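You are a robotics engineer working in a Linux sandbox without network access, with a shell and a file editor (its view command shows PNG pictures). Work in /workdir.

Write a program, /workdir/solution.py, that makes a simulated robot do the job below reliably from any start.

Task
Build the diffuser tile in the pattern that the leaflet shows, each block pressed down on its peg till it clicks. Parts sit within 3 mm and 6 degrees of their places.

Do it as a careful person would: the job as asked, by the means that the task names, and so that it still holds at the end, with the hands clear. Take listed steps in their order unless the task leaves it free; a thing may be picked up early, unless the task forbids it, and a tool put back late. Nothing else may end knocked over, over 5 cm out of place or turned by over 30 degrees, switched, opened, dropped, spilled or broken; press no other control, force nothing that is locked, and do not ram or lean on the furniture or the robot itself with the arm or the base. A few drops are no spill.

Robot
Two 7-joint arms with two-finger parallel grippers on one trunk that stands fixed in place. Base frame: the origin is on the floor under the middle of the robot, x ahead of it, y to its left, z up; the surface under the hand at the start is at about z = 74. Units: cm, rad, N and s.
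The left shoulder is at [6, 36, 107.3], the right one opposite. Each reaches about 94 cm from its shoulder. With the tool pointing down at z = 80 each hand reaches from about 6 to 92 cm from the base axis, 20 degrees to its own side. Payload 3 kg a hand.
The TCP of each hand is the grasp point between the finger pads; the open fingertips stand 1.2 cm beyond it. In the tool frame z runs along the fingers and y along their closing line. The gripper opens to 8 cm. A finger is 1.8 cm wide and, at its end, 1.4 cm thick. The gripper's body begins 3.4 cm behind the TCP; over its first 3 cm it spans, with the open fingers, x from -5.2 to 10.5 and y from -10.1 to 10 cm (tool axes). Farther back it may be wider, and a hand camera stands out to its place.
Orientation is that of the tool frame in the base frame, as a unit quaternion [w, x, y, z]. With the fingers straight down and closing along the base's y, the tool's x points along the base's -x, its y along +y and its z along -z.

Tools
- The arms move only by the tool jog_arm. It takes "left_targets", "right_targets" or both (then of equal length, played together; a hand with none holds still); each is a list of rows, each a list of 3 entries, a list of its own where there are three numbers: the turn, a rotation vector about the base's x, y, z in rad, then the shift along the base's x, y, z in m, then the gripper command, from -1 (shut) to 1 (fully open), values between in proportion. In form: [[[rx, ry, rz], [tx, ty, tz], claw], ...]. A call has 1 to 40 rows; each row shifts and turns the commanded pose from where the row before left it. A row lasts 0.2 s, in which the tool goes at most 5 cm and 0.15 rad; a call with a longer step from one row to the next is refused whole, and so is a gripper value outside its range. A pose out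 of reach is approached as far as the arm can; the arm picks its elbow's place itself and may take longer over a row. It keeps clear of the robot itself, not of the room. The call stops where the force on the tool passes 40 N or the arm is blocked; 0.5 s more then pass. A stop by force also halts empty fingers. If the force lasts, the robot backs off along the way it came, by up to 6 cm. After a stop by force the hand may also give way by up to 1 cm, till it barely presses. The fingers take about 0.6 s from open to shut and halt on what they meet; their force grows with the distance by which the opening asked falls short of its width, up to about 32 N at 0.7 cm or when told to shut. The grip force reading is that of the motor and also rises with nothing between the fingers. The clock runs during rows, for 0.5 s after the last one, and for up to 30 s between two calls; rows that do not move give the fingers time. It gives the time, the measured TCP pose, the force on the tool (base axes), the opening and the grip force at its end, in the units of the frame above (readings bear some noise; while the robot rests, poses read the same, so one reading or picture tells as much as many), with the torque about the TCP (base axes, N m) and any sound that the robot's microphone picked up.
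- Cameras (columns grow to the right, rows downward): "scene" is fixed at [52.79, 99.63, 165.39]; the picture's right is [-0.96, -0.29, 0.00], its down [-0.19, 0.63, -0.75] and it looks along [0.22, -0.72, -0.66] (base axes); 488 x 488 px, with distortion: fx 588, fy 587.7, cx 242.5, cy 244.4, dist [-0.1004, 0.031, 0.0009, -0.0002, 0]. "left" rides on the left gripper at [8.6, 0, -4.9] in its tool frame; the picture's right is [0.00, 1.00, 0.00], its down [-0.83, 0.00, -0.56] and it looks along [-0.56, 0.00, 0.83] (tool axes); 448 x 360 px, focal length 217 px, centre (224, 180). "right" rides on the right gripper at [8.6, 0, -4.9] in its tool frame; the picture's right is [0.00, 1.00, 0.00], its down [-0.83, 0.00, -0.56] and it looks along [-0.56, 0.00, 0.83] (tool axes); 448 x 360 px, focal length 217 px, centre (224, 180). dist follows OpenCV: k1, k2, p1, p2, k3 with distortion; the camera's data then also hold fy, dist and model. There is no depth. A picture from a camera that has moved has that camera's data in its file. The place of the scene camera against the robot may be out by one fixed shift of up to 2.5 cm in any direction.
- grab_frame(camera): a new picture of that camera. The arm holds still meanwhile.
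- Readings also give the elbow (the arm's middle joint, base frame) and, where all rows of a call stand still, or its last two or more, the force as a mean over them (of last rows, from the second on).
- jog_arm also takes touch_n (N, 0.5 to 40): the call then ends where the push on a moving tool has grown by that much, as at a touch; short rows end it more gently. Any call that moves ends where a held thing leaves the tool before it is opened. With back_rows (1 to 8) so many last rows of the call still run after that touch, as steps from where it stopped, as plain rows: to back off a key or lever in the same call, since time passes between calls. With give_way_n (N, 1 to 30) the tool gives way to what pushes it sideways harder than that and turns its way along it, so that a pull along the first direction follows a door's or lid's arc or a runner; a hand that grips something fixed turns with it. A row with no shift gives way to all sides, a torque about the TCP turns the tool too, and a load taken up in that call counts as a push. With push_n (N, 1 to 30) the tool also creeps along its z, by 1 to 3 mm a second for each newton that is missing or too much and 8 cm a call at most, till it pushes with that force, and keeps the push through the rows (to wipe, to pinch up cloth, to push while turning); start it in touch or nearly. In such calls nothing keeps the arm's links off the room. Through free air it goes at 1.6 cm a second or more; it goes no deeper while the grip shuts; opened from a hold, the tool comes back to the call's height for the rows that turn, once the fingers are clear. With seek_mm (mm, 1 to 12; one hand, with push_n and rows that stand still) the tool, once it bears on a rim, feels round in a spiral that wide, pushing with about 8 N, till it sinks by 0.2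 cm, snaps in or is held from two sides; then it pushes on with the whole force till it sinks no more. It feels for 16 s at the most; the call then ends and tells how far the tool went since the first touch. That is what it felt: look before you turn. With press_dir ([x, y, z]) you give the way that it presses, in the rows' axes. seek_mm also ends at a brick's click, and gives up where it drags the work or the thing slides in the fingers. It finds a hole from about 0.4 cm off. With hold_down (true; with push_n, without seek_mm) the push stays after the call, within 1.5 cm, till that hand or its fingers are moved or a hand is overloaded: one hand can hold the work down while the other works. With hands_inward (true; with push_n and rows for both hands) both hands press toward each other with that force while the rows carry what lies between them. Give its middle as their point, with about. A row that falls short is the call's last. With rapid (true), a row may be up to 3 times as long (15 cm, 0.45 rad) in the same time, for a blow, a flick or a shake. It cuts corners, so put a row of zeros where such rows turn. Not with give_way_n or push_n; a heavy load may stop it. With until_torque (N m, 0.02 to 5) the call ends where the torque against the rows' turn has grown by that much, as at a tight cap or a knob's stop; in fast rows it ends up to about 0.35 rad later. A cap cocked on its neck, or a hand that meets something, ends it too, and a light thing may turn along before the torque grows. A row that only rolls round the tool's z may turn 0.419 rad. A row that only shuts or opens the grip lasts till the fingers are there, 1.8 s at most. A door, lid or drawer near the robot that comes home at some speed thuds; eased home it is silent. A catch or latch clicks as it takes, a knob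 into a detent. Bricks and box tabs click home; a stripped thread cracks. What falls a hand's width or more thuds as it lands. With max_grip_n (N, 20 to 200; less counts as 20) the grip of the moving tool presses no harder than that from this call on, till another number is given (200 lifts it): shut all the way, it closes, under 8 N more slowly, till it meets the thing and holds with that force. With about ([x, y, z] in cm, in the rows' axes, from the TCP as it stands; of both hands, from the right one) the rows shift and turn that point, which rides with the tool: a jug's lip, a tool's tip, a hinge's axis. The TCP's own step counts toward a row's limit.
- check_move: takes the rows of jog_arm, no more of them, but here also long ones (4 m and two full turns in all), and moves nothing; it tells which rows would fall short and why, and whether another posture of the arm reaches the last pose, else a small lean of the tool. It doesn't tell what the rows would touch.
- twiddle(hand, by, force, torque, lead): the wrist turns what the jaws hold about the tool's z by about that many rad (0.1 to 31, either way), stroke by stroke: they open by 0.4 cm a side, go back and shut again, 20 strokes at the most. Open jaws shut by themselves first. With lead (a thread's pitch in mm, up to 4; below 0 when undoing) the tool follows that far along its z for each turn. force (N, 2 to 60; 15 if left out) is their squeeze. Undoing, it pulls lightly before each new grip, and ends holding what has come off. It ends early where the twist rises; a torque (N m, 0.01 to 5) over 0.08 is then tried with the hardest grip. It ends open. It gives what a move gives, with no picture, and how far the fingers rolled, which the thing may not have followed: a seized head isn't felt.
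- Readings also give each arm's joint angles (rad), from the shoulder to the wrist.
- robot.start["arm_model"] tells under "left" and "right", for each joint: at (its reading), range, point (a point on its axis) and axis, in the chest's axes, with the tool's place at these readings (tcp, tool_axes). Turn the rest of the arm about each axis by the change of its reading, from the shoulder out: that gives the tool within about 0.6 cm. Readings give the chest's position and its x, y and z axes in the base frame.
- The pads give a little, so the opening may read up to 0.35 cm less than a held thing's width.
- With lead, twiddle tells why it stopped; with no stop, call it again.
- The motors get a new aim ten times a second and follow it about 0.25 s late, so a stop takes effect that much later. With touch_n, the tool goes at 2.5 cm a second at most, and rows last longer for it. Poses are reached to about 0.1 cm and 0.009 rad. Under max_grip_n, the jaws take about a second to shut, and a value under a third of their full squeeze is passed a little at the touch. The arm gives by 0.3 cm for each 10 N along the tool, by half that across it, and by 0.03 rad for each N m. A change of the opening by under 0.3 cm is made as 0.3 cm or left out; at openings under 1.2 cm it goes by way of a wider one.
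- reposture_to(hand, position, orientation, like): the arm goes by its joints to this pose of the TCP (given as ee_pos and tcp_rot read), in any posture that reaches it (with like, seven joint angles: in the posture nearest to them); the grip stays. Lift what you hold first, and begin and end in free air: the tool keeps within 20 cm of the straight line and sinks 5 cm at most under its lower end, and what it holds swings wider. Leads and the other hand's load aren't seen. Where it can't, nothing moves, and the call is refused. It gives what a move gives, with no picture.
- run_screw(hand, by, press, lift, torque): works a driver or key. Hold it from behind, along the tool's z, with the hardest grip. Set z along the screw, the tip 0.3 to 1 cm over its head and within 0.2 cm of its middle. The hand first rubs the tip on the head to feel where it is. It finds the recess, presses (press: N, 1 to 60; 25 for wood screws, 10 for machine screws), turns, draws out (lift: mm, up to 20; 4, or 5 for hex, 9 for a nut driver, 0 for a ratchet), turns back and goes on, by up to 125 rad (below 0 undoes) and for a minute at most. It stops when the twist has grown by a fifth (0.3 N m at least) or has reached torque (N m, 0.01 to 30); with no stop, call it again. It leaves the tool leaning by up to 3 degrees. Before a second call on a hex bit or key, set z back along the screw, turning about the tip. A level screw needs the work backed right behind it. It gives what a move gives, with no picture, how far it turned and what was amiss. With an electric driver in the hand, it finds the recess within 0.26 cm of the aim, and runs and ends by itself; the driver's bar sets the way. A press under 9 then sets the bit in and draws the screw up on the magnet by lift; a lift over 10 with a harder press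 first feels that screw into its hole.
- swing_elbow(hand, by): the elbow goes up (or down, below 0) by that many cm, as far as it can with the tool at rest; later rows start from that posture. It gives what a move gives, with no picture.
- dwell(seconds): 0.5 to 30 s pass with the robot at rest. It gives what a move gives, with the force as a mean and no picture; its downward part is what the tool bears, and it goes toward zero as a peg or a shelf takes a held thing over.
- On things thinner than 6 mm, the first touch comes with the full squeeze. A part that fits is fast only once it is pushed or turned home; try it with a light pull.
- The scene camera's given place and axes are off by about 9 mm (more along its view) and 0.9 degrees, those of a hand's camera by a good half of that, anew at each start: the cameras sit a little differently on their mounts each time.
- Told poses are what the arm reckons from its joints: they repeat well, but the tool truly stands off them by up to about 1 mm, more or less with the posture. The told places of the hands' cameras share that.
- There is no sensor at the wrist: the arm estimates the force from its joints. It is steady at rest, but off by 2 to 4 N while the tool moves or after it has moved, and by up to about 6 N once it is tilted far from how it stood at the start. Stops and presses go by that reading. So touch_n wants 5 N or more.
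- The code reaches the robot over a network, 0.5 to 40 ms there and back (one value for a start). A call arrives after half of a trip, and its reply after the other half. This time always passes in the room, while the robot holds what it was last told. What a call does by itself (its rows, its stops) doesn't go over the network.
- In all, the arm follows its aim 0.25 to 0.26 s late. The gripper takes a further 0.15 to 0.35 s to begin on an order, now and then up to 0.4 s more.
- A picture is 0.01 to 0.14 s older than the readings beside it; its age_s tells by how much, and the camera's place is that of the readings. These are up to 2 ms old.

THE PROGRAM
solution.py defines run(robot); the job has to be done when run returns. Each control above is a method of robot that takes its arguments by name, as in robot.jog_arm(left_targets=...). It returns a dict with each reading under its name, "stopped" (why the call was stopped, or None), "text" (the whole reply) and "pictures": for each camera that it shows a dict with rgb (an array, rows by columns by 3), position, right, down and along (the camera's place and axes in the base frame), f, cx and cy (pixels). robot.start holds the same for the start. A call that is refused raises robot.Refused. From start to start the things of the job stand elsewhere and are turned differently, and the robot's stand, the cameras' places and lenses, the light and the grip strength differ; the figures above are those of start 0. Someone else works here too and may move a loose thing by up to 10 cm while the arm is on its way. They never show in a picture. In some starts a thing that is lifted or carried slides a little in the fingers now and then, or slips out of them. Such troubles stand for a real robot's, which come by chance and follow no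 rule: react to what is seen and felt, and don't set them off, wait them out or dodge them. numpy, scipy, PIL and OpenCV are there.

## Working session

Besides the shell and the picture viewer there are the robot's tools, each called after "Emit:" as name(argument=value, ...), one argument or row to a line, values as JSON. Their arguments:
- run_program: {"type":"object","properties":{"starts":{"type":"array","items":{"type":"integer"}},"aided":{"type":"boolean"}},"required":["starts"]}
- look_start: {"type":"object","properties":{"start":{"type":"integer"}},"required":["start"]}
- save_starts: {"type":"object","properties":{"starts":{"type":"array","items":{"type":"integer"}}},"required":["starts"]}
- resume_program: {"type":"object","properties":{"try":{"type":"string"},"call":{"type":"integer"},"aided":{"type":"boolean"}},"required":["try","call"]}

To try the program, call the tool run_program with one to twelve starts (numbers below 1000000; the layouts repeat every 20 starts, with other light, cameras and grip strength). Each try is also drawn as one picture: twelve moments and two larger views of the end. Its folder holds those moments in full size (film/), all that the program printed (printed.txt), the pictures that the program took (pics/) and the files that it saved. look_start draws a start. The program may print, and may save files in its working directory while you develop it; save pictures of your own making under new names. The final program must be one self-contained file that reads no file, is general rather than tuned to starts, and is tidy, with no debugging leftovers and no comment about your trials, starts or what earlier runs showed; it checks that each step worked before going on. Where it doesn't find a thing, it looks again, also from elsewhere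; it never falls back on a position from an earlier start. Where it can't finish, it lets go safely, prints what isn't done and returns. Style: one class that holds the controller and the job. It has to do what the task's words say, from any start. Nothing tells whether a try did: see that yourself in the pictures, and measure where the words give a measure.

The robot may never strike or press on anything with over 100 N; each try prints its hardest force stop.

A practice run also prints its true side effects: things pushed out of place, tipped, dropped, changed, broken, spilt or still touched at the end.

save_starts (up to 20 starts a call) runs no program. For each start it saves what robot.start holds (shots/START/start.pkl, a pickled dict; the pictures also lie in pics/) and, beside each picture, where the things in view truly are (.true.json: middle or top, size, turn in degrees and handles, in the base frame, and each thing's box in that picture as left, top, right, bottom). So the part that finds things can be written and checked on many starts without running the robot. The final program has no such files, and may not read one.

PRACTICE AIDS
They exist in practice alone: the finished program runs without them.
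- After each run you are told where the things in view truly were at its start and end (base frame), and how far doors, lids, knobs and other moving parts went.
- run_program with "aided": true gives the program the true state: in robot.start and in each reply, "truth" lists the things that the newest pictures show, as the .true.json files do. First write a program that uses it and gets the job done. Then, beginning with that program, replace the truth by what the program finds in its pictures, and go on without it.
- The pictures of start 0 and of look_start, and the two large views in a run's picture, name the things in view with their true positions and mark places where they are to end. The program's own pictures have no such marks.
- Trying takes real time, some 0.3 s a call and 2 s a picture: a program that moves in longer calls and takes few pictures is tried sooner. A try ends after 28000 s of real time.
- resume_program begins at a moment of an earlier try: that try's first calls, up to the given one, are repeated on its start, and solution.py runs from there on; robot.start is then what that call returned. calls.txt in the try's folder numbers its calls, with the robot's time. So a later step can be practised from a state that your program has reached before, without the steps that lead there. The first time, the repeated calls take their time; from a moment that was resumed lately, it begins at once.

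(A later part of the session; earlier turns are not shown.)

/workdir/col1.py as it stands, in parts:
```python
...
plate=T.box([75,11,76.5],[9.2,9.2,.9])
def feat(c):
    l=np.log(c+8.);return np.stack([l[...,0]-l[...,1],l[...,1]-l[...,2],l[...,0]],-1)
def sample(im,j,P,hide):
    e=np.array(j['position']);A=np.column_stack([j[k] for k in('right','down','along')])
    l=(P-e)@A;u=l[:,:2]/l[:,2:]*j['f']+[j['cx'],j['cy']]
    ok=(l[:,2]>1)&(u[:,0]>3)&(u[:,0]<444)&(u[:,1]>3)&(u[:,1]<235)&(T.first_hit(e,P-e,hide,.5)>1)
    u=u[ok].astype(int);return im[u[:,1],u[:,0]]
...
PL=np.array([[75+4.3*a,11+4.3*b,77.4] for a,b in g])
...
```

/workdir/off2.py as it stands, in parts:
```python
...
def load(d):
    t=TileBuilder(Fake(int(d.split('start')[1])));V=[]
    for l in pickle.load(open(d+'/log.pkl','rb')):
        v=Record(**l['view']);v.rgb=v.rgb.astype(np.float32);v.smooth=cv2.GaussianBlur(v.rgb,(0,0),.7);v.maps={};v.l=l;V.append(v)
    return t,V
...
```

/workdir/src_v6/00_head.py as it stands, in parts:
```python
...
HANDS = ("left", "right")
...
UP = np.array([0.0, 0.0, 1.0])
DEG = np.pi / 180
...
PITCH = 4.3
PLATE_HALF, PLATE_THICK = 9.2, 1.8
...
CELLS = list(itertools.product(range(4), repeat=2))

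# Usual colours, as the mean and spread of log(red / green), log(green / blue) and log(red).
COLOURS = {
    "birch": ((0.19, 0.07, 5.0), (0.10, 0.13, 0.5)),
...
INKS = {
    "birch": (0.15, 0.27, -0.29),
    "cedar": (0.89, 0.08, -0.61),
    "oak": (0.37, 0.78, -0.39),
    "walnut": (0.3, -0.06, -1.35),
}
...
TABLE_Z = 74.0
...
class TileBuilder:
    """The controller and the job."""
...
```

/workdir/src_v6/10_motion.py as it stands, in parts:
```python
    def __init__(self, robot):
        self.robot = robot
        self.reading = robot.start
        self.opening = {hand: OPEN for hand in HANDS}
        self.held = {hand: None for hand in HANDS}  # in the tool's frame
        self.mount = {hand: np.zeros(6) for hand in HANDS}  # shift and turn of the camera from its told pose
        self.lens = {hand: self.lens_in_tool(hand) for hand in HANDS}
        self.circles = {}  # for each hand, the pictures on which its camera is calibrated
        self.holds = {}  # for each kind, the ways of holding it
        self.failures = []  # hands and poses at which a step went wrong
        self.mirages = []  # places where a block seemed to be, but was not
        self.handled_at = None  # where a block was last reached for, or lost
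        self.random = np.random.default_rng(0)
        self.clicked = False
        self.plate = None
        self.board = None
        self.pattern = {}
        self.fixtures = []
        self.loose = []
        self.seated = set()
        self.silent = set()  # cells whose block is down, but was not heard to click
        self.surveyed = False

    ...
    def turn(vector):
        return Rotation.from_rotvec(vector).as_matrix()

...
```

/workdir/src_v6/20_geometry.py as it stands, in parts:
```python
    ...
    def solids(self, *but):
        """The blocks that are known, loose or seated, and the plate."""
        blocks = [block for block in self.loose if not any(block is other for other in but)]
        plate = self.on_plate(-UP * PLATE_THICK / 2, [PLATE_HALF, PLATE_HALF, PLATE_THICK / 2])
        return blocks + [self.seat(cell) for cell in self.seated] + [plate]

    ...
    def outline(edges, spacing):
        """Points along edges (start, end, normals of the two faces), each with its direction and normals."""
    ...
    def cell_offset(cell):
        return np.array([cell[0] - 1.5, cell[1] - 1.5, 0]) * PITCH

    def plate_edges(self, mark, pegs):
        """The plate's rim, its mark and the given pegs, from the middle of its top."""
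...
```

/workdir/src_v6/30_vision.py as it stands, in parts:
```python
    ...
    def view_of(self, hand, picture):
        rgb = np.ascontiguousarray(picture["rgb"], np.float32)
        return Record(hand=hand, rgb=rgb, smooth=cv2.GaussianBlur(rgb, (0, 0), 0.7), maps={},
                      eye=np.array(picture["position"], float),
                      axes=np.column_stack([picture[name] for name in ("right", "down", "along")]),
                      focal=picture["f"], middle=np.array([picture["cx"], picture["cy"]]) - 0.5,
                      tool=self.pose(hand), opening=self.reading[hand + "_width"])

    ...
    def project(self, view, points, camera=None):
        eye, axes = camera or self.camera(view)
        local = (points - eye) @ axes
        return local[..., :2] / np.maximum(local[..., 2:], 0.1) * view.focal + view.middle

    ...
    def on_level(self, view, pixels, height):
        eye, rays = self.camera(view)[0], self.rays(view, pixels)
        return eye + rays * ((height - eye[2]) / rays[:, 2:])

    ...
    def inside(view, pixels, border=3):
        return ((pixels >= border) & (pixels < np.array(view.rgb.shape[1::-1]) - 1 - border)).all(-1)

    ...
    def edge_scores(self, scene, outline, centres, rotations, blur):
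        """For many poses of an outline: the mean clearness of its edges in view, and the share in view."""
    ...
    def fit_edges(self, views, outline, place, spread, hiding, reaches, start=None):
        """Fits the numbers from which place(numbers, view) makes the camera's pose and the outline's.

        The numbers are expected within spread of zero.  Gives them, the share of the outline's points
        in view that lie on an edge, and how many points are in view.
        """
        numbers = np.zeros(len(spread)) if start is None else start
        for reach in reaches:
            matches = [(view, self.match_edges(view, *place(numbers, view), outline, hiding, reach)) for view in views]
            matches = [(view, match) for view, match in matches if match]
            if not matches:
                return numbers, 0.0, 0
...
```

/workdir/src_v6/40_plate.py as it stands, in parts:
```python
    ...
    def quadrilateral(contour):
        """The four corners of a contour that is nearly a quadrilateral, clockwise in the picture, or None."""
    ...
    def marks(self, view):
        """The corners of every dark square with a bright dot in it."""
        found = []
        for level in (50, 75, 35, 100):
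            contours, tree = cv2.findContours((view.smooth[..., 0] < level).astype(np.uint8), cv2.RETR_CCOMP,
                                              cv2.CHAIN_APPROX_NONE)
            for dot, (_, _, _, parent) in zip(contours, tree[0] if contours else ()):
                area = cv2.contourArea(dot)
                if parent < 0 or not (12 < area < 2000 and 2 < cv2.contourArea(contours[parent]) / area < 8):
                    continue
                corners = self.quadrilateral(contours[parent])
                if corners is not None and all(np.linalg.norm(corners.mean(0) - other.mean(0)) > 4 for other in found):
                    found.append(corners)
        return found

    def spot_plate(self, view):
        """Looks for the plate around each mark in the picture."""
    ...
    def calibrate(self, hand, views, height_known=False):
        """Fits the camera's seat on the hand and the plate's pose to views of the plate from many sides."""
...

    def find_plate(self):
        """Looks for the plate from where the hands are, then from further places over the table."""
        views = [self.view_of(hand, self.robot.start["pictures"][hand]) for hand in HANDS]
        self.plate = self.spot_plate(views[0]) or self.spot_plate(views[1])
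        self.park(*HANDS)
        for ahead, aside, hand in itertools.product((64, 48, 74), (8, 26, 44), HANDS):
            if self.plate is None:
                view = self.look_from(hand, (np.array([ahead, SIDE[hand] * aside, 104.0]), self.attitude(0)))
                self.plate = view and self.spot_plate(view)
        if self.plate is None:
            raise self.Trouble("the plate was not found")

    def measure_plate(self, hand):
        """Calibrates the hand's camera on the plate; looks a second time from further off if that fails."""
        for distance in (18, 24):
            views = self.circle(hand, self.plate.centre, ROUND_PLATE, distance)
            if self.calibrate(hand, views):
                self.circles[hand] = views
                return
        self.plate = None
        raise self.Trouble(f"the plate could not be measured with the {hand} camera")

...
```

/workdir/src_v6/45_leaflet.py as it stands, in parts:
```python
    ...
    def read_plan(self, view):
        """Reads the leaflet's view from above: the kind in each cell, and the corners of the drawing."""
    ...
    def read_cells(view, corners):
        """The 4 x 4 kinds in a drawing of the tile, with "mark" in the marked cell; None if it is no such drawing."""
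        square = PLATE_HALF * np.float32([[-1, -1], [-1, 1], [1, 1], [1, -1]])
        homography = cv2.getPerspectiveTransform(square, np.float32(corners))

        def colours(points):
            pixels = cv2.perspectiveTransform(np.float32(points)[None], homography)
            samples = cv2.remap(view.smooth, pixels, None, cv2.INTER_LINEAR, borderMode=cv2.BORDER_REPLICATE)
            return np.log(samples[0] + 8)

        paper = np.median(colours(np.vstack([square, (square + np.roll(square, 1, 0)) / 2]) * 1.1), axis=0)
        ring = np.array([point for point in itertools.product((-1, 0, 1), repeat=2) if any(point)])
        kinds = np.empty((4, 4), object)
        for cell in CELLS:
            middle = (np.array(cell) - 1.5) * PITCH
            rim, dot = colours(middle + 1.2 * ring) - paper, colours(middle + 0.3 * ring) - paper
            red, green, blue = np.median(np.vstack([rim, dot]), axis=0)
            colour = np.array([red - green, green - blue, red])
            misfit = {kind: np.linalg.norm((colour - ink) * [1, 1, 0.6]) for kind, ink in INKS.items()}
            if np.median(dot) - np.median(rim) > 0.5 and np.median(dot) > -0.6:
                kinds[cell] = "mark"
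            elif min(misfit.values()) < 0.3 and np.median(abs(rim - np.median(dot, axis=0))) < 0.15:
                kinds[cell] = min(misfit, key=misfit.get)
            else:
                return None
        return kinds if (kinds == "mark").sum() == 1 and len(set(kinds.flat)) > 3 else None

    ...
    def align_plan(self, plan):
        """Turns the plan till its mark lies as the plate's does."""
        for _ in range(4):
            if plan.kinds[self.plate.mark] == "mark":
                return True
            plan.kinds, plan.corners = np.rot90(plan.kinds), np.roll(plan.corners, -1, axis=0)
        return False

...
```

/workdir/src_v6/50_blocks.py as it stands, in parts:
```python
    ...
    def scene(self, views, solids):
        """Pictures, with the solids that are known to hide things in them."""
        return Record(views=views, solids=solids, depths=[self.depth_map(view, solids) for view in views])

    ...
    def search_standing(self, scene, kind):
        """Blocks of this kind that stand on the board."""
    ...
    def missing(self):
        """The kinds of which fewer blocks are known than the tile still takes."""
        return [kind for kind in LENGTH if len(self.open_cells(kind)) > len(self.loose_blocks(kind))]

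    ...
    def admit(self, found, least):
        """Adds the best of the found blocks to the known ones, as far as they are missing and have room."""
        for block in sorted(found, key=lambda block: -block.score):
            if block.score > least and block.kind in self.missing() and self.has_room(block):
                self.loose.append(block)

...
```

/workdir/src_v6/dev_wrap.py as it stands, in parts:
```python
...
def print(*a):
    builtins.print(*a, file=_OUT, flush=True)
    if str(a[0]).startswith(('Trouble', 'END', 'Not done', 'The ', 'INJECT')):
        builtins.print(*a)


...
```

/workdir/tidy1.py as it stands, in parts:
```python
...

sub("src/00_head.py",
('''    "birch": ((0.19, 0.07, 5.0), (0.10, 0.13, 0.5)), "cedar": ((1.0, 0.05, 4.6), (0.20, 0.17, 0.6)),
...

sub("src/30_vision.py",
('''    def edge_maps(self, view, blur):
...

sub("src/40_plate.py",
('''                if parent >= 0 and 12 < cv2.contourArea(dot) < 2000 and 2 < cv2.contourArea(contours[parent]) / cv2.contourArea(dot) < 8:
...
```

Emit:
save_starts(
  starts=[1080,1081,1082,1083,1084,1085,1086,1087,1088,1089,1090,1091,1092,1093,1094,1095,1096,1097,1098,1099],
)

```text
shots/1080: start.pkl, pics/000_scene.true.json, pics/000_right.true.json, pics/000_left.true.json
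shots/1081: start.pkl, pics/000_scene.true.json, pics/000_right.true.json, pics/000_left.true.json
shots/1082: start.pkl, pics/000_scene.true.json, pics/000_right.true.json, pics/000_left.true.json
shots/1083: start.pkl, pics/000_scene.true.json, pics/000_right.true.json, pics/000_left.true.json
shots/1084: start.pkl, pics/000_scene.true.json, pics/000_right.true.json, pics/000_left.true.json
shots/1085: start.pkl, pics/000_scene.true.json, pics/000_right.true.json, pics/000_left.true.json
shots/1086: start.pkl, pics/000_scene.true.json, pics/000_right.true.json, pics/000_left.true.json
shots/1087: start.pkl, pics/000_scene.true.json, pics/000_right.true.json, pics/000_left.true.json
shots/1088: start.pkl, pics/000_scene.true.json, pics/000_right.true.json, pics/000_left.true.json
shots/1089: start.pkl, pics/000_scene.true.json, pics/000_right.true.json, pics/000_left.true.json
shots/1090: start.pkl, pics/000_scene.true.json, pics/000_right.true.json, pics/000_left.true.json
shots/1091: start.pkl, pics/000_scene.true.json, pics/000_right.true.json, pics/000_left.true.json
shots/1092: start.pkl, pics/000_scene.true.json, pics/000_right.true.json, pics/000_left.true.json
shots/1093: start.pkl, pics/000_scene.true.json, pics/000_right.true.json, pics/000_left.true.json
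shots/1094: start.pkl, pics/000_scene.true.json, pics/000_right.true.json, pics/000_left.true.json
shots/1095: start.pkl, pics/000_scene.true.json, pics/000_right.true.json, pics/000_left.true.json
shots/1096: start.pkl, pics/000_scene.true.json, pics/000_right.true.json, pics/000_left.true.json
shots/1097: start.pkl, pics/000_scene.true.json, pics/000_right.true.json, pics/000_left.true.json
shots/1098: start.pkl, pics/000_scene.true.json, pics/000_right.true.json, pics/000_left.true.json
shots/1099: start.pkl, pics/000_scene.true.json, pics/000_right.true.json, pics/000_left.true.json
```

```bash
cd /workdir && cat > col2.py <<'EOF'
import glob,json,cv2,pickle,numpy as np
from col1 import *
np.set_printoptions(precision=2,suppress=True,linewidth=170)
R=[]
for d in sorted(glob.glob('shots/*'))+sorted(glob.glob('runs/01[125-9]_start*'))+sorted(glob.glob('runs/02*')):
    for h in('left','right'):
        f=f'{d}/pics/000_{h}.png'
        raw=cv2.imread(f)[...,::-1].astype(np.float32);im=cv2.GaussianBlur(raw,(0,0),.7);j=json.load(open(f[:-4]+'.json'))
        p=sample(im,j,PL,blocks)
        grain=np.median(abs(raw-im))
        R.append((d,h,np.median(feat(p),0) if len(p)>2 else np.full(3,np.nan),feat(im.mean((0,1))),grain))
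P=np.array([r[2] for r in R]);print(len(R),np.isfinite(P[:,0]).sum(),np.nanmedian(P,0),np.nanstd(P,0))
z=np.nan_to_num(np.linalg.norm((P-np.nanmedian(P,0))/[.035,.05,.09],axis=1))
for i in np.argsort(-z)[:10]:print(*R[i],z[i].round(1))
print('grain',np.percentile([r[4] for r in R],[0,5,50,95,100]))
ims=[]
for d in['shots/11','runs/012_start31','runs/016_start51','runs/019_start71','shots/1011','shots/1031']:
    ims.append(np.vstack([cv2.resize(cv2.imread(f'{d}/pics/000_{h}.png'),(224,180),interpolation=cv2.INTER_AREA) for h in('left','right','scene')]))
cv2.imwrite('v/l11.png',np.hstack(ims))
EOF
python col2.py
```

```text
360 317 [0.26 0.13 5.32] [0.05 0.06 0.11]
shots/1042 left [0.5  0.44 4.59] [ 0.26 -0.15  4.54] 0.9673157 12.3
runs/019_start71 left [ 0.07 -0.05  5.06] [ 0.04 -0.28  4.27] 1.1319637 7.2
runs/012_start28 left [0.37 0.31 4.85] [ 0.22 -0.15  4.45] 1.0713577 7.0
shots/1057 right [0.45 0.28 5.16] [ 0.27 -0.05  4.81] 1.0004692 6.4
shots/1082 right [0.4  0.27 4.96] [ 0.23 -0.15  4.56] 1.00597 6.2
shots/1098 right [0.42 0.24 5.13] [ 0.28 -0.13  4.65] 0.6503334 5.5
shots/1063 right [0.35 0.3  5.05] [ 0.25 -0.06  4.53] 0.99540854 5.2
shots/1074 right [0.38 0.27 5.15] [ 0.31 -0.05  4.56] 0.76984507 4.7
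runs/012_start30 right [0.38 0.27 5.17] [ 0.23 -0.1   4.52] 0.6275482 4.6
shots/1021 right [0.16 0.21 5.57] [ 0.21 -0.12  4.89] 0.6944504 4.3
grain [0.41 0.49 0.79 1.22 1.43]
```

View /workdir/v/l11.png

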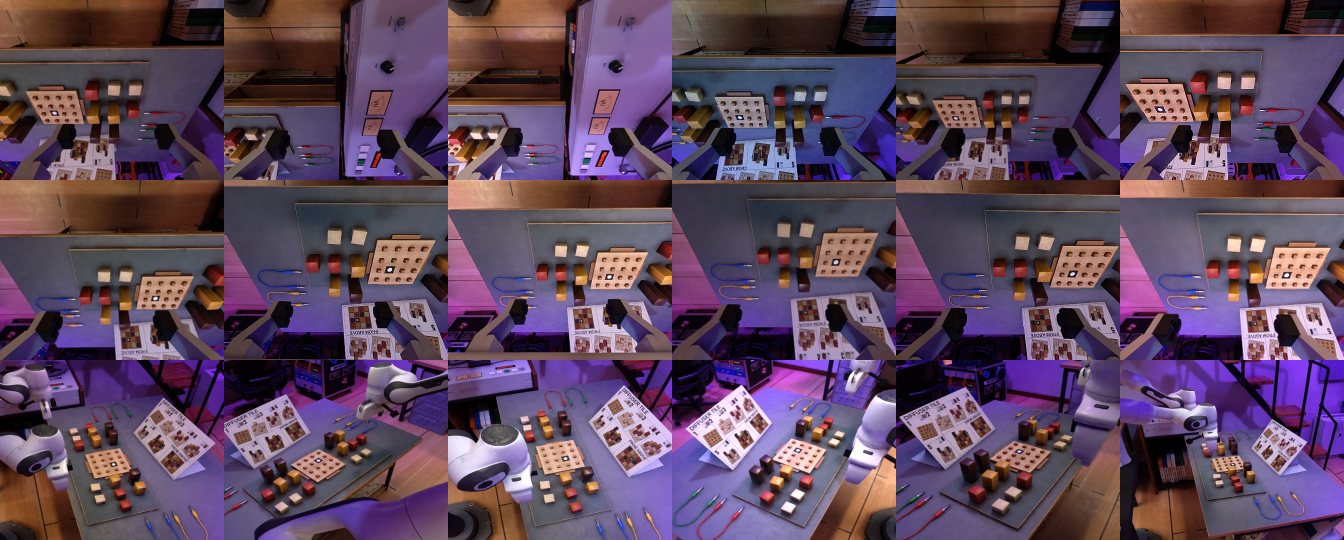

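```bash
cd /workdir && python - <<'EOF'
def sub(path, *pairs):
    s = open(path).read()
    for a, b in pairs:
        assert s.count(a) == 1, (path, s.count(a), a)
        s = s.replace(a, b)
    open(path, "w").write(s)
sub("src/00_head.py",
('''# Usual colours, as the mean and spread of log(red / green), log(green / blue) and log(red).
''','''# Pictures are balanced so that the plate has this red, green and blue.
PLATE_COLOUR = np.array([190, 148, 132], np.float32)
# Colours in such pictures, as the mean and spread of log(red / green), log(green / blue) and log(red).
'''),
('''        self.lens = {hand''','''        self.gain = {hand: np.ones(3, np.float32) for hand in HANDS}  # of the camera's red, green and blue
        self.lens = {hand'''))
sub("src/30_vision.py",
('''np.ascontiguousarray(picture["rgb"], np.float32)
''','''np.ascontiguousarray(picture["rgb"], np.float32) * self.gain[hand]
'''))
sub("src/40_plate.py",
('''                self.circles[hand] = views
''','''                self.circles[hand] = views
                self.balance(hand, views)
'''),
('''    def find_plate(self):
''','''    def balance(self, hand, views):
        """Takes out the camera's colour cast, by how the plate looks between its pegs."""
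        offsets = [self.cell_offset(between) for between in itertools.product((0.5, 1.5, 2.5), repeat=2)]
        colours = []
        for view in views:
            pixels = self.project(view, offsets @ self.plate.rotation.T + self.plate.centre)
            colours += [view.smooth[v, u] for u, v in np.rint(pixels[self.inside(view, pixels)]).astype(int)]
        self.gain[hand] *= PLATE_COLOUR / np.median(colours, axis=0)

    def find_plate(self):
'''))
EOF
cat > cast.py <<'EOF'
import glob,json,cv2,pickle,numpy as np,sys,time
exec(''.join(open(f).read() for f in sorted(glob.glob('/workdir/src/[0-9]*.py'))))
from col1 import blocks as TRUE
np.set_printoptions(precision=2,suppress=True,linewidth=170)
class Fake:
    start=pickle.load(open('/workdir/shots/0/start.pkl','rb'))
CT=np.column_stack([[0,1,0],[-.83,0,-.56],[-.56,0,.83]]);CT=CT/np.linalg.norm(CT,axis=0)
def test(d,gains,blur=0,noise=0):
    t=TileBuilder(Fake);rng=np.random.default_rng(1)
    fs=[f for f in sorted(glob.glob(d+'/pics/*.png'),key=lambda f:int(f.split('/')[-1].split('_')[0])) if 'scene' not in f][:24]
    def view(f):
        h=f[:-4].split('_')[-1];j=json.load(open(f[:-4]+'.json'));im=cv2.imread(f)[...,::-1].astype(np.float32)
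        if blur:im=cv2.GaussianBlur(im,(0,0),blur)
        j['rgb']=(im*gains[h]+rng.normal(0,noise,im.shape)).clip(0,255).astype(np.uint8)
        v=t.view_of(h,j);R=v.axes@CT.T;v.tool=(v.eye-R@[8.6,0,-4.9],R);v.opening=8;return v
    res=[]
    p=[t.spot_plate(view(f)) for f in fs[:2]+fs[3:4]];res.append('spot '+''.join('-' if q is None else 'y' if np.linalg.norm(q.centre-[75,11,77.4])<3 else 'X' for q in p))
    t.plate=next(filter(None,p),None)
    if not t.plate:return res
    for part in(fs[2:8],fs[8:14]):
        V=[view(f) for f in part];ok=t.calibrate(V[0].hand,V);res.append(f'cal {int(ok)}')
        if ok:t.balance(V[0].hand,V)
    res.append(f'{t.plate.centre-[75,11,77.4]}')
    n=0
    for f in fs[14:16]:
        pl=t.read_plan(view(f))
        if pl and t.align_plan(pl):
            s=''.join(k[0] for k in pl.kinds.flat);n+=1 if s=='obcobcwbwmoccobw' else 100
    res.append(f'plans {n}')
    t.pattern={c:dict(o='oak',b='birch',c='cedar',w='walnut')[k] for c,k in zip(CELLS,'obcobcwbwmoccobw') if k!='m'}
    V=[view(f) for f in fs[16:24]]
    for _ in range(2):
        sc=t.scene(V,t.solids());t.admit([b for k in t.missing() for b in t.search_standing(sc,k)],.22)
    good=[b for b in t.loose if any(q.kind==b.kind and np.linalg.norm((q.centre-b.centre)[:2])<.6 for q in TRUE)]
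    res.append(f'blocks {len(good)}/{len(t.loose)} min score {min([b.score for b in good]+[9]):.2f}')
    return res
if __name__=='__main__':
    one=np.ones(3)
    print(71,*test('runs/019_start71',dict(left=one,right=one)),flush=True)
    rng=np.random.default_rng(int(sys.argv[1]))
    for d in sorted(glob.glob('runs/01[89]_start*'))[int(sys.argv[1])%2::2]:
        if '71' in d: continue
        g={h:np.exp(rng.uniform(-.45,.2))*np.exp([rng.uniform(-.25,.2),0,rng.uniform(-.25,.25)]) for h in HANDS}
        print(d[-2:],g['left'],g['right'],*test(d,g),flush=True)
EOF
(OMP_NUM_THREADS=1 python cast.py 0 > o0 2>&1 &  OMP_NUM_THREADS=1 python cast.py 1 > o1 2>&1; wait); cat o0 o1
```

```text
Traceback (most recent call last):
  File "/workdir/cast.py", line 39, in <module>
    print(71,*test('runs/019_start71',dict(left=one,right=one)),flush=True)
              ~~~~^^^^^^^^^^^^^^^^^^^^^^^^^^^^^^^^^^^^^^^^^^^^^
  File "/workdir/cast.py", line 22, in test
    if ok:t.balance(V[0].hand,V)
          ^^^^^^^^^
AttributeError: 'TileBuilder' object has no attribute 'balance'
Traceback (most recent call last):
  File "/workdir/cast.py", line 39, in <module>
    print(71,*test('runs/019_start71',dict(left=one,right=one)),flush=True)
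              ~~~~^^^^^^^^^^^^^^^^^^^^^^^^^^^^^^^^^^^^^^^^^^^^^
  File "/workdir/cast.py", line 22, in test
    if ok:t.balance(V[0].hand,V)
          ^^^^^^^^^
AttributeError: 'TileBuilder' object has no attribute 'balance'Traceback (most recent call last):
  File "<stdin>", line 7, in <module>
  File "<stdin>", line 4, in sub
AssertionError: ('src/00_head.py', 0, '        self.lens = {hand')
```

```bash
cd /workdir && grep -n "self.lens = " src/*.py && python - <<'EOF'
import glob
def sub(*pairs):
    for a, b in pairs:
        hits=[p for p in glob.glob('src/[0-9]*.py') if a in open(p).read()]
        assert len(hits)==1,(a,hits)
        s=open(hits[0]).read(); assert s.count(a)==1,a
        open(hits[0],"w").write(s.replace(a,b))
sub(('''# Usual colours, as the mean and spread of log(red / green), log(green / blue) and log(red).
''','''# Pictures are balanced so that the plate has this red, green and blue.
PLATE_COLOUR = np.array([190, 148, 132], np.float32)
# Colours in such pictures, as the mean and spread of log(red / green), log(green / blue) and log(red).
'''),
('''        self.lens = {hand''','''        self.gain = {hand: np.ones(3, np.float32) for hand in HANDS}  # of the camera's red, green and blue
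        self.lens = {hand'''),
('''np.ascontiguousarray(picture["rgb"], np.float32)
''','''np.ascontiguousarray(picture["rgb"], np.float32) * self.gain[hand]
'''),
('''                self.circles[hand] = views
''','''                self.circles[hand] = views
                self.balance(hand, views)
'''),
('''    def find_plate(self):
''','''    def balance(self, hand, views):
        """Takes out the camera's colour cast, by how the plate looks between its pegs."""
        offsets = np.array([self.cell_offset(between) for between in itertools.product((0.5, 1.5, 2.5), repeat=2)])
        colours = []
        for view in views:
            pixels = self.project(view, offsets @ self.plate.rotation.T + self.plate.centre)
            colours += [view.smooth[v, u] for u, v in np.rint(pixels[self.inside(view, pixels)]).astype(int)]
        self.gain[hand] *= PLATE_COLOUR / np.median(colours, axis=0)

    def find_plate(self):
'''))
EOF
(OMP_NUM_THREADS=1 python cast.py 0 > o0 2>&1 &  OMP_NUM_THREADS=1 python cast.py 1 > o1 2>&1; wait); cat o0 o1
```

```text
src/10_motion.py:7:        self.lens = {hand: self.lens_in_tool(hand) for hand in HANDS}
71 spot yyy cal 1 cal 1 [ 0.12  0.06 -0.  ] plans 2 blocks 15/15 min score 0.32
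60 [0.85 0.96 0.77] [0.72 0.64 0.79] spot -yy cal 1 cal 1 [-0.03  0.02 -0.04] plans 2 blocks 15/15 min score 0.30
62 [1.02 0.95 0.97] [1.32 1.17 0.91] spot --y cal 1 cal 1 [ 0.09 -0.01 -0.03] plans 1 blocks 1/7 min score 0.33
64 [0.88 1.11 1.25] [0.82 0.71 0.73] spot -yy cal 1 cal 1 [-0.05 -0.1  -0.03] plans 2 blocks 15/15 min score 0.34
66 [0.73 0.77 0.61] [0.73 0.69 0.74] spot yyy cal 1 cal 1 [ 0.1  -0.12 -0.06] plans 2 blocks 15/15 min score 0.33
68 [0.88 0.95 1.22] [1.28 1.21 1.3 ] spot y-y cal 1 cal 1 [ 0.09 -0.08 -0.05] plans 2 blocks 15/15 min score 0.31
70 [0.93 1.   0.83] [1.01 1.02 0.93] spot -yy cal 1 cal 1 [ 0.02  0.07 -0.01] plans 2 blocks 15/15 min score 0.30
72 [1.02 0.87 1.09] [0.81 0.8  0.74] spot -yy cal 1 cal 1 [-0.02  0.03  0.18] plans 1 blocks 6/15 min score 0.22
74 [0.85 0.94 0.89] [0.98 1.14 1.21] spot yyy cal 1 cal 1 [ 0.07 -0.11 -0.14] plans 2 blocks 15/15 min score 0.33
76 [0.76 0.67 0.78] [0.86 0.74 0.6 ] spot -yy cal 1 cal 1 [ 0.08  0.05 -0.01] plans 1 blocks 10/11 min score 0.30
78 [0.66 0.79 0.77] [0.92 1.07 0.86] spot y-y cal 1 cal 1 [0.06 0.08 0.05] plans 1 blocks 4/11 min score 0.24
71 spot yyy cal 1 cal 1 [ 0.12  0.06 -0.  ] plans 2 blocks 15/15 min score 0.32
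61 [1.06 0.89 0.74] [1.06 1.18 1.14] spot ---
63 [1.02 1.09 1.12] [0.71 0.65 0.66] spot --y cal 1 cal 1 [ 0.   -0.28  0.04] plans 0 blocks 4/12 min score 0.24
65 [0.88 0.79 0.72] [0.71 0.86 0.82] spot y-y cal 1 cal 1 [0.01 0.08 0.01] plans 2 blocks 15/15 min score 0.34
67 [0.64 0.73 0.82] [0.74 0.77 0.97] spot yyy cal 1 cal 1 [-0.1   0.07  0.04] plans 2 blocks 15/15 min score 0.33
69 [1.29 1.19 1.22] [0.64 0.76 0.97] spot -y- cal 1 cal 1 [-0.02  0.05  0.03] plans 1 blocks 6/6 min score 0.23
73 [0.73 0.89 0.95] [1.08 1.06 1.3 ] spot --y cal 1 cal 1 [ 0.01 -0.1  -0.32] plans 1 blocks 6/14 min score 0.22
75 [0.65 0.65 0.64] [0.69 0.66 0.79] spot yyy cal 1 cal 1 [ 0.06 -0.1  -0.05] plans 2 blocks 15/15 min score 0.35
77 [0.82 0.94 1.11] [0.87 0.89 1.01] spot -yy cal 1 cal 1 [-0.06  0.1   0.  ] plans 1 blocks 15/15 min score 0.32
79 [0.79 0.7  0.77] [0.9  1.06 1.24] spot y-y cal 1 cal 0 [ 0.08  0.   -0.17] plans 1 blocks 10/10 min score 0.25
```

```bash
cd /workdir && python - <<'EOF'
s=open('cast.py').read()
s=s.replace("if 'scene' not in f][:24]\n","""if 'scene' not in f][:50]
    groups=split(fs)
""")
s=s.replace("def test(","""def split(fs):
    G=dict(find=fs[:2],circle=[],leaf=[],survey=[])
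    for f in fs[2:]:
        j=json.load(open(f[:-4]+'.json'));R=np.column_stack([j[k] for k in('right','down','along')])@CT.T;p=j['position']-R@[8.6,0,-4.9]
        lean=np.degrees(np.arccos(min(-R[2,2],1)))
        if not G['circle'] and abs(p[2]-104)<.5 and lean<2:G['find'].append(f)
        elif len(G['circle'])>=12 and abs(lean-27)<1.2 and not G['survey']:G['leaf'].append(f)
        elif G['leaf']:G['survey'].append(f)
        else:G['circle'].append(f)
    G['survey']=G['survey'][:8];return G
def test(""")
s=s.replace("fs[:2]+fs[3:4]","groups['find']+groups['circle'][1:2]").replace("(fs[2:8],fs[8:14])","(groups['circle'][:6],groups['circle'][-6:])").replace("fs[14:16]","groups['leaf']").replace("fs[16:24]","groups['survey']")
s=s.replace("f'plans {n}'","f\"circ {len(groups['circle'])} plans {n}/{len(groups['leaf'])}\"").replace("    print(71,*test('runs/019_start71',dict(left=one,right=one)),flush=True)\n","")
open('cast.py','w').write(s)
EOF
(OMP_NUM_THREADS=1 python cast.py 0 > o0 2>&1 &  OMP_NUM_THREADS=1 python cast.py 1 > o1 2>&1; wait); cat o0 o1
```

```text
60 [0.85 0.96 0.77] [0.72 0.64 0.79] spot -yy cal 1 cal 1 [-0.03  0.02 -0.04] circ 12 plans 2/2 blocks 15/15 min score 0.30
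62 [1.02 0.95 0.97] [1.32 1.17 0.91] spot --yy cal 1 cal 1 [ 0.09 -0.01 -0.04] circ 12 plans 2/2 blocks 15/15 min score 0.32
64 [0.88 1.11 1.25] [0.82 0.71 0.73] spot -yy cal 1 cal 1 [-0.05 -0.1  -0.03] circ 12 plans 2/2 blocks 15/15 min score 0.34
66 [0.73 0.77 0.61] [0.73 0.69 0.74] spot yyy cal 1 cal 1 [ 0.1  -0.12 -0.06] circ 12 plans 2/2 blocks 15/15 min score 0.33
68 [0.88 0.95 1.22] [1.28 1.21 1.3 ] spot y-y cal 1 cal 1 [ 0.09 -0.08 -0.05] circ 12 plans 2/2 blocks 15/15 min score 0.31
70 [0.93 1.   0.83] [1.01 1.02 0.93] spot -yy cal 1 cal 1 [ 0.02  0.07 -0.01] circ 12 plans 2/2 blocks 15/15 min score 0.30
72 [1.02 0.87 1.09] [0.81 0.8  0.74] spot -yyy cal 1 cal 1 [-0.02  0.04  0.16] circ 12 plans 2/2 blocks 15/15 min score 0.32
74 [0.85 0.94 0.89] [0.98 1.14 1.21] spot yyy cal 1 cal 1 [ 0.07 -0.11 -0.14] circ 12 plans 2/2 blocks 15/15 min score 0.33
76 [0.76 0.67 0.78] [0.86 0.74 0.6 ] spot -yyy cal 1 cal 1 [ 0.08  0.04 -0.01] circ 12 plans 2/2 blocks 15/15 min score 0.33
78 [0.66 0.79 0.77] [0.92 1.07 0.86] spot y-yy cal 1 cal 1 [0.06 0.09 0.02] circ 12 plans 2/2 blocks 15/15 min score 0.33
61 [1.06 0.89 0.74] [1.06 1.18 1.14] spot --------------yy cal 1 cal 1 [-0.09 -0.01 -0.05] circ 12 plans 3/6 blocks 15/15 min score 0.31
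63 [1.02 1.09 1.12] [0.71 0.65 0.66] spot --yy cal 1 cal 1 [-0.01 -0.3   0.03] circ 12 plans 2/2 blocks 15/15 min score 0.34
65 [0.88 0.79 0.72] [0.71 0.86 0.82] spot y-y cal 1 cal 1 [0.01 0.08 0.01] circ 12 plans 2/2 blocks 15/15 min score 0.34
67 [0.64 0.73 0.82] [0.74 0.77 0.97] spot yyy cal 1 cal 1 [-0.1   0.07  0.04] circ 12 plans 2/2 blocks 15/15 min score 0.33
69 [1.29 1.19 1.22] [0.64 0.76 0.97] spot -yyy cal 1 cal 1 [-0.02  0.05  0.02] circ 12 plans 2/2 blocks 15/15 min score 0.34
73 [0.73 0.89 0.95] [1.08 1.06 1.3 ] spot --yy cal 1 cal 1 [-0.05 -0.13 -0.05] circ 12 plans 2/2 blocks 15/15 min score 0.34
75 [0.65 0.65 0.64] [0.69 0.66 0.79] spot yyy cal 1 cal 1 [ 0.06 -0.1  -0.05] circ 12 plans 2/2 blocks 15/15 min score 0.35
77 [0.82 0.94 1.11] [0.87 0.89 1.01] spot -yy cal 1 cal 1 [-0.06  0.1   0.  ] circ 12 plans 2/3 blocks 15/15 min score 0.32
79 [0.79 0.7  0.77] [0.9  1.06 1.24] spot y-yy cal 1 cal 1 [ 0.1  -0.   -0.03] circ 12 plans 2/2 blocks 15/15 min score 0.33
```

```bash
cd /workdir && cat > c61.py <<'EOF'
from cast import *
d='runs/018_start61'
fs=[f for f in sorted(glob.glob(d+'/pics/*.png'),key=lambda f:int(f.split('/')[-1].split('_')[0])) if 'scene' not in f][:50]
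G=split(fs);t=TileBuilder(Fake)
def view(f):
    h=f[:-4].split('_')[-1];j=json.load(open(f[:-4]+'.json'));j['rgb']=cv2.imread(f)[...,::-1]
    v=t.view_of(h,j);R=v.axes@CT.T;v.tool=(v.eye-R@[8.6,0,-4.9],R);v.opening=8;return v
if __name__=='__main__':
  for f in G['find']:
    v=view(f);u=t.project(v,np.array([72.85,8.85,77.4]));print(f[-13:],u,len(t.marks(v)),end=' | ')
  ims=[cv2.imread(f) for f in G['find'][2:4]+G['leaf'][:1]]
  cv2.imwrite('v/c61.png',np.hstack(ims))
  print([t.read_plan(view(f)) is not None for f in G['leaf']])
EOF
python c61.py
```

```text
/000_left.png [132.2  225.01] 0 | 000_right.png [330.45 202.63] 0 | /005_left.png [229.01 159.75] 3 | 009_right.png [325.51 162.32] 1 | /013_left.png [119.46 159.55] 1 | 016_right.png [434.84 161.79] 0 | /020_left.png [ 11.05 159.8 ] 0 | 024_right.png [544.01 161.9 ] 1 | /027_left.png [227.46 227.94] 0 | 031_right.png [304.83 229.57] 0 | /035_left.png [139.81 227.98] 0 | 039_right.png [392.11 229.39] 1 | /043_left.png [ 52.93 228.17] 0 | 046_right.png [479.42 229.45] 0 | /050_left.png [229.8  96.4] 6 | [False, True, False, False, False, True]
```

View /workdir/v/c61.png

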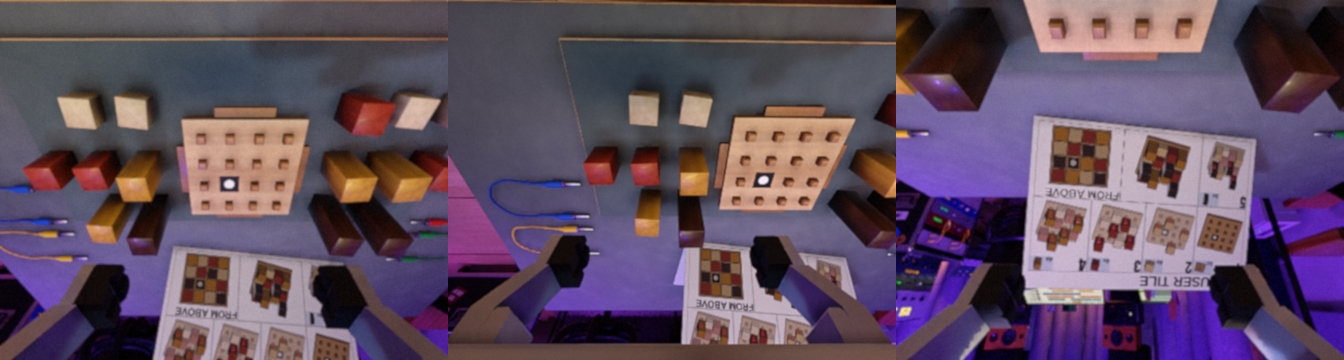

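```bash
cd /workdir && cat > c61b.py <<'EOF'
from c61 import *
for f in G['find'][2:5]+G['find'][8:10]+G['find'][-1:]:
    v=view(f);u=t.project(v,np.array([77.15-4.3+4.3,8.85,77.4]));print(f[-13:],'expected',u)
    for c in t.marks(v):
        sq=t.on_level(v,c,TABLE_Z+PLATE_THICK);sides=(sq-np.roll(sq,1,0))@[1,1j,0]
        print('   ',c.mean(0),abs(sides),np.degrees(np.angle((sides**4).sum())/4).round(1))
    sc=t.scene([v],[]);mark=(2,1);ol=t.outline(t.plate_edges(mark,[c for c in CELLS if c!=mark]),1.)
    tr=[(np.array([75+x,11+y,77.4+z]),t.turn(a*DEG*UP)) for x in np.arange(-1.5,1.6,.2) for y in np.arange(-1.5,1.6,.2) for z in(-.8,-.4,0,.4,.8) for a in(-1,0,1)]
    s,sh=t.edge_scores(sc,ol,*map(np.array,zip(*tr)),1);print('    best score near truth',s.max().round(2),tr[s.argmax()][0])
import inspect
for f in G['leaf']:
    v=view(f);msg=[]
    for level in (90,70,110,55,130):
        dark=(v.smooth[...,2]<level).astype(np.uint8)
        for c in cv2.findContours(cv2.morphologyEx(dark,cv2.MORPH_OPEN,np.ones((3,3))),cv2.RETR_LIST,cv2.CHAIN_APPROX_NONE)[0]:
            q=t.quadrilateral(c) if 1200<cv2.contourArea(c)<30000 else None
            if q is not None and t.inside(v,q).all():
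                H=cv2.getPerspectiveTransform(PLATE_HALF*np.float32([[-1,-1],[-1,1],[1,1],[1,-1]]),np.float32(q))
                col=lambda P:np.log(cv2.remap(v.smooth,cv2.perspectiveTransform(np.float32(P)[None],H),None,cv2.INTER_LINEAR)[0]+8)
                sq=PLATE_HALF*np.float32([[-1,-1],[-1,1],[1,1],[1,-1]]);paper=np.median(col(np.vstack([sq,(sq+np.roll(sq,1,0))/2])*1.1),0)
                ring=np.array([p for p in itertools.product((-1,0,1),repeat=2) if any(p)]);bad=[]
                for cell in CELLS:
                    m=(np.array(cell)-1.5)*PITCH;rim,dot=col(m+1.2*ring)-paper,col(m+.3*ring)-paper
                    r,g,b=np.median(np.vstack([rim,dot]),0);mis=min(np.linalg.norm((np.array([r-g,g-b,r])-i)*[1,1,.6]) for i in INKS.values());ev=np.median(abs(rim-np.median(dot,0)))
                    if not(mis<.3 and ev<.15):bad.append(f'({mis:.2f} {ev:.2f} d{np.median(dot)-np.median(rim):.2f} {np.median(dot):.2f})')
                if len(bad)<4:msg.append(f'{level}:{int(cv2.contourArea(c))}'+''.join(bad))
    print(f[-12:],msg[:3])
EOF
python c61b.py
```

```text
/005_left.png expected [228.67 181.21]
    [186.25 354.5 ] [ 3.61  8.96  7.13 12.38] -24.9
    [200.5 341. ] [ 2.03  9.94  2.92 10.12] -3.4
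    [177.75 334.75] [2.43 7.64 3.18 8.63] -10.6
    best score near truth 0.53 [74.9 11.1 78.2]
009_right.png expected [319.07 183.56]
    [253.25 325.25] [1.84 6.83 2.77 7.48] 2.4
    best score near truth 0.53 [74.7 10.5 76.6]
/013_left.png expected [126.02 181.  ]
    [149.   345.25] [ 7.91  6.75 11.38 10.64] -41.2
    best score near truth 0.53 [74.9 11.1 78.2]
/027_left.png expected [227.24 241.78]
    best score near truth 0.5 [74.7 10.9 78.2]
031_right.png expected [300.68 243.33]
    best score near truth 0.48 [74.5 10.3 76.6]
/050_left.png expected [229.31 126.24]
    [196.  254.5] [1.91 3.52 2.21 2.73] -13.6
    [229.25 127.  ] [3.24 2.97 2.92 2.96] -0.3
    [ 32.  307.5] [7.12 8.26 6.57 7.97] 43.8
    [340.5  339.75] [5.56 2.93 6.65 3.71] 16.9
    [217.25 343.  ] [ 3.84  6.52 10.65 12.76] -6.3
    [176.25 335.25] [ 9.04  9.33 10.14 10.9 ] -12.1
    best score near truth 0.56 [74.9 11.1 78.2]
085_left.png ['90:3097(0.29 0.77 d0.76 -0.27)(0.01 0.41 d-0.41 -1.60)', '110:3173(0.27 0.79 d0.77 -0.31)(0.03 0.25 d-0.28 -1.63)', '130:1266(0.13 0.16 d-0.06 -0.38)(0.15 0.17 d-0.18 -0.54)']
087_left.png ['90:2983(0.31 0.83 d0.83 -0.30)(0.03 0.16 d-0.25 -1.55)', '110:3086(0.33 0.71 d0.70 -0.42)(0.02 0.18 d-0.26 -1.60)', '130:1359(0.15 0.18 d-0.10 -0.40)(0.14 0.15 d-0.09 -0.40)(0.29 0.25 d0.25 -0.12)']
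090_left.png ['90:2435(0.28 0.76 d0.77 -0.26)(0.04 0.33 d-0.33 -1.55)', '110:3037(0.28 0.75 d0.77 -0.28)(0.03 0.21 d-0.25 -1.56)', '130:3100(0.29 0.73 d0.72 -0.30)(0.02 0.22 d-0.26 -1.59)']
092_left.png ['90:1911(0.09 0.19 d-0.23 -1.48)(0.31 0.49 d0.49 -0.36)', '110:1978(0.10 0.32 d-0.31 -1.48)(0.27 0.56 d0.57 -0.30)(0.06 0.15 d-0.18 -1.53)', '130:2080(0.08 0.15 d-0.27 -1.58)(0.29 0.55 d0.57 -0.38)']
094_left.png []
097_left.png ['90:3237(0.04 0.20 d-0.26 -1.56)(0.28 0.80 d0.78 -0.28)', '110:3339(0.03 0.22 d-0.27 -1.63)(0.28 0.81 d0.78 -0.34)', '130:3456(0.30 0.75 d0.76 -0.37)']
```

```bash
cd /workdir && rm -rf src_v7 && cp -r src src_v7 && python - <<'EOF'
import glob
def sub(*pairs):
    for a, b in pairs:
        hits=[p for p in glob.glob('src/[0-9]*.py') if a in open(p).read()]
        assert len(hits)==1,(a,hits)
        s=open(hits[0]).read(); assert s.count(a)==1,a
        open(hits[0],"w").write(s.replace(a,b))
sub(('for level in (50, 75, 35, 100):','for level in (50, 75, 35, 100, 62, 87, 115, 130, 150):'),
('''            if np.median(dot) - np.median(rim) > 0.5 and np.median(dot) > -0.6:
''','''            unevenness = np.median(abs(np.exp(rim) - np.exp(np.median(dot, axis=0))))
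            if np.median(dot) - np.median(rim) > 0.35 and np.median(dot) > -0.7:
'''),
('''np.median(abs(rim - np.median(dot, axis=0))) < 0.15:''','''unevenness < 0.11:'''))
EOF
cat > marg.py <<'EOF'
import sys,glob,json,cv2,numpy as np,collections
from cast import split,CT,Fake
ns={};exec(''.join(open(f).read() for f in sorted(glob.glob(f'/workdir/{sys.argv[1]}/[0-9]*.py'))),ns)
C=collections.defaultdict(lambda:np.zeros(3,int));rng=np.random.default_rng(0)
for d in sorted(glob.glob('runs/01[89]_start*')+glob.glob('runs/01[567]_start*')):
    fs=[f for f in sorted(glob.glob(d+'/pics/*.png'),key=lambda f:int(f.split('/')[-1].split('_')[0])) if 'scene' not in f][:50]
    G=split(fs);t=ns['TileBuilder'](Fake);t.plate=ns['Record'](mark=(2,1))
    def view(f,blur):
        h=f[:-4].split('_')[-1];j=json.load(open(f[:-4]+'.json'));im=cv2.imread(f)[...,::-1].astype(np.float32)
        if blur:im=cv2.GaussianBlur(im,(0,0),blur)+rng.normal(0,2,im.shape)
        j['rgb']=im.clip(0,255).astype(np.uint8);v=t.view_of(h,j);R=v.axes@CT.T;v.tool=(v.eye-R@[8.6,0,-4.9],R);v.opening=8;return v
    for blur in(0,.7,1.1):
        for name in('find','circle'):
            for f in G[name][:6] if name=='find' else G[name]:
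                v=view(f,blur);u=t.project(v,np.array([77.15,8.85,77.4]))
                if 20<u[0]<428 and 20<u[1]<235:
                    C[name,blur][0 if any(np.linalg.norm(c.mean(0)-u)<14 for c in t.marks(v)) else 1]+=1
        for f in G['leaf']:
            p=t.read_plan(view(f,blur))
            C['leaf',blur][1 if not(p and t.align_plan(p)) else 0 if ''.join(k[0] for k in p.kinds.flat)=='obcobcwbwmoccobw' else 2]+=1
print(sys.argv[1],'ok/missed/wrong',*[f'{k}:{v}' for k,v in sorted(C.items())],sep='\n  ')
EOF
(OMP_NUM_THREADS=1 python marg.py src_v7 > o0 2>&1 &  OMP_NUM_THREADS=1 python marg.py src > o1 2>&1; wait); paste o0 o1
```

```text
src_v7	src
  ok/missed/wrong	  ok/missed/wrong
  ('circle', 0):[507  11   0]	  ('circle', 0):[518   0   0]
  ('circle', 0.7):[496  22   0]	  ('circle', 0.7):[518   0   0]
  ('circle', 1.1):[464  54   0]	  ('circle', 1.1):[518   0   0]
  ('find', 0):[49 41  0]	  ('find', 0):[90  0  0]
  ('find', 0.7):[37 53  0]	  ('find', 0.7):[89  1  0]
  ('find', 1.1):[24 66  0]	  ('find', 1.1):[86  4  0]
  ('leaf', 0):[88  6  0]	  ('leaf', 0):[93  1  0]
  ('leaf', 0.7):[77 17  0]	  ('leaf', 0.7):[93  1  0]
  ('leaf', 1.1):[48 46  0]	  ('leaf', 1.1):[90  4  0]
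```

```bash
cd /workdir && rm -rf src_v8 && cp -r src src_v8 && cat > src/dev_degrade.py <<'EOF'


_view_of = TileBuilder.view_of
_rng = np.random.default_rng()
_gains = {h: np.exp(_rng.uniform(-.35, .1)) * np.exp([_rng.uniform(-.2, .15), 0, _rng.uniform(-.2, .2)]) for h in HANDS}


def _degraded(self, hand, picture):
    rgb = cv2.GaussianBlur(np.asarray(picture["rgb"], np.float32), (0, 0), 0.7) * _gains[hand]
    return _view_of(self, hand, {**picture, "rgb": (rgb + _rng.normal(0, 2.0, rgb.shape)).clip(0, 255).astype(np.uint8)})


TileBuilder.view_of = _degraded
EOF
sed -n 1,143p src/dev_wrap.py | grep -n "_RATE\|^def \|^class \|    def \|print" | head -40
```

```text
9:def print(*a):
10:    builtins.print(*a, file=_OUT, flush=True)
12:        builtins.print(*a)
15:np.set_printoptions(precision=2, suppress=True, linewidth=170)
18:def _short(x):
38:_RATE, _SHARE, _LATE = 0.25, 1.0, 0.3
41:class _Robot:
42:    def __init__(s, robot):
46:        s.rate = _RATE * (s.rng.random() < _SHARE)
49:    def __getattr__(s, name):
50:        def call(**kw):
58:                print('INJECT drop at', np.array(r[h + '_ee_pos']), 'row', k, 'of', len(rows))
70:                            print('        truth:', x['name'], x['centre'], 'yaw', x.get('yaw'), 'tilt', x.get('tilt'))
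73:                    print(f"      #{s.n} check short:", r['text'][:160].replace('\n', ' | '))
78:                print(f"      #{s.n} t{r['time_s']:.0f} {h[0]} {len(rows)}r", {k: v for k, v in kw.items() if 'targets' not in k} or '', np.array(r[h + '_ee_pos']), 'F', np.array(r[h + '_force']), 'w', r[h + '_width'], r[h + '_finger_force'], ('STOP ' + str(r['stopped'])[:90]) if r['stopped'] else '', [e[:110] for e in extra if e.strip() and str(r['stopped'])[:30] not in e] or '')
83:def _trace(name):
86:    def outer(self, *a, **k):
88:            print(f'>> {name}', *map(_short, a))
94:            print(f'   {name}', *([] if name in _ENTER else map(_short, a[:2])), '->', _short(r), f'({time.process_time() - t0:.1f}s)')
96:            print('     plate', _short(self.plate), self.mount[a[0]] if name == 'calibrate' else '')
99:                print('     ', _short(b))
112:def _looked(self, hand):
119:    print(f'      #{self.robot.n} look {hand} view {v.n}')
127:def _trouble(self, *a):
128:    print('!! TROUBLE', *a)
135:def run(robot):
141:        print('END EXCEPTION', traceback.format_exc())
143:    print('END seated', len(t.seated), 'calls', t.robot.n, 'views', len(_LOG), 'real', round(time.time() - t0), 'cpu', round(time.process_time()))
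```

```bash
cd /workdir && sed -i 's/^_RATE, _SHARE, _LATE = .*/_RATE, _SHARE, _LATE = 0.12, 1.0, 0.3/' src/dev_wrap.py && sed -n 100,125p src/dev_wrap.py | cut -c1-260 && cat src/[0-9]*.py src/dev_degrade.py src/dev_wrap.py > solution.py && python -c "import solution" && df -h /workdir | tail -1
```

```text
        return r
    setattr(TileBuilder, name, outer)


_ENTER = ('take', 'mount_block', 'set_down', 'feel_height', 'find_plate', 'read_leaflet', 'survey_views', 'recover', 'survey', 'tamp', 'inspect', 'press_home', 'find_peg')
for _n in _ENTER + ('calibrate', 'refine_plate', 'check_block', 'check_held', 'settle', 'press', 'examine', 'plan_rescue', 'low_way'):
    if hasattr(TileBuilder, _n):
        _trace(_n)
_look = TileBuilder.look
_LOG = []


def _looked(self, hand):
    v = _look(self, hand)
    v.n = len(_LOG)
    state = pickle.dumps({k: x for k, x in vars(self).items() if k not in ('robot', 'reading', 'views', 'circles', 'holds')}) if self.pattern else None
    d = {k: x for k, x in vars(v).items() if k not in ('smooth', 'maps')}
    d['rgb'] = v.rgb.astype(np.uint8)
    _LOG.append(dict(view=d, state=state, truth=self.robot.truth, call=self.robot.n, reading={k: x for k, x in self.reading.items() if k not in ('pictures', 'arm_model', 'truth')}))
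    print(f'      #{self.robot.n} look {hand} view {v.n}')
    return v


TileBuilder.look = _looked
_init = TileBuilder.Trouble.__init__

/dev/vda        252G  8.9G   73G  11% /
```

```bash
cd /workdir && sed -i "s/d\['rgb'\] = v.rgb.astype(np.uint8)/d['rgb'] = v.rgb.clip(0, 255).astype(np.uint8)/" src/dev_wrap.py && cat src/[0-9]*.py src/dev_degrade.py src/dev_wrap.py > solution.py && python -c "import solution"
```

```text
(no output)
```

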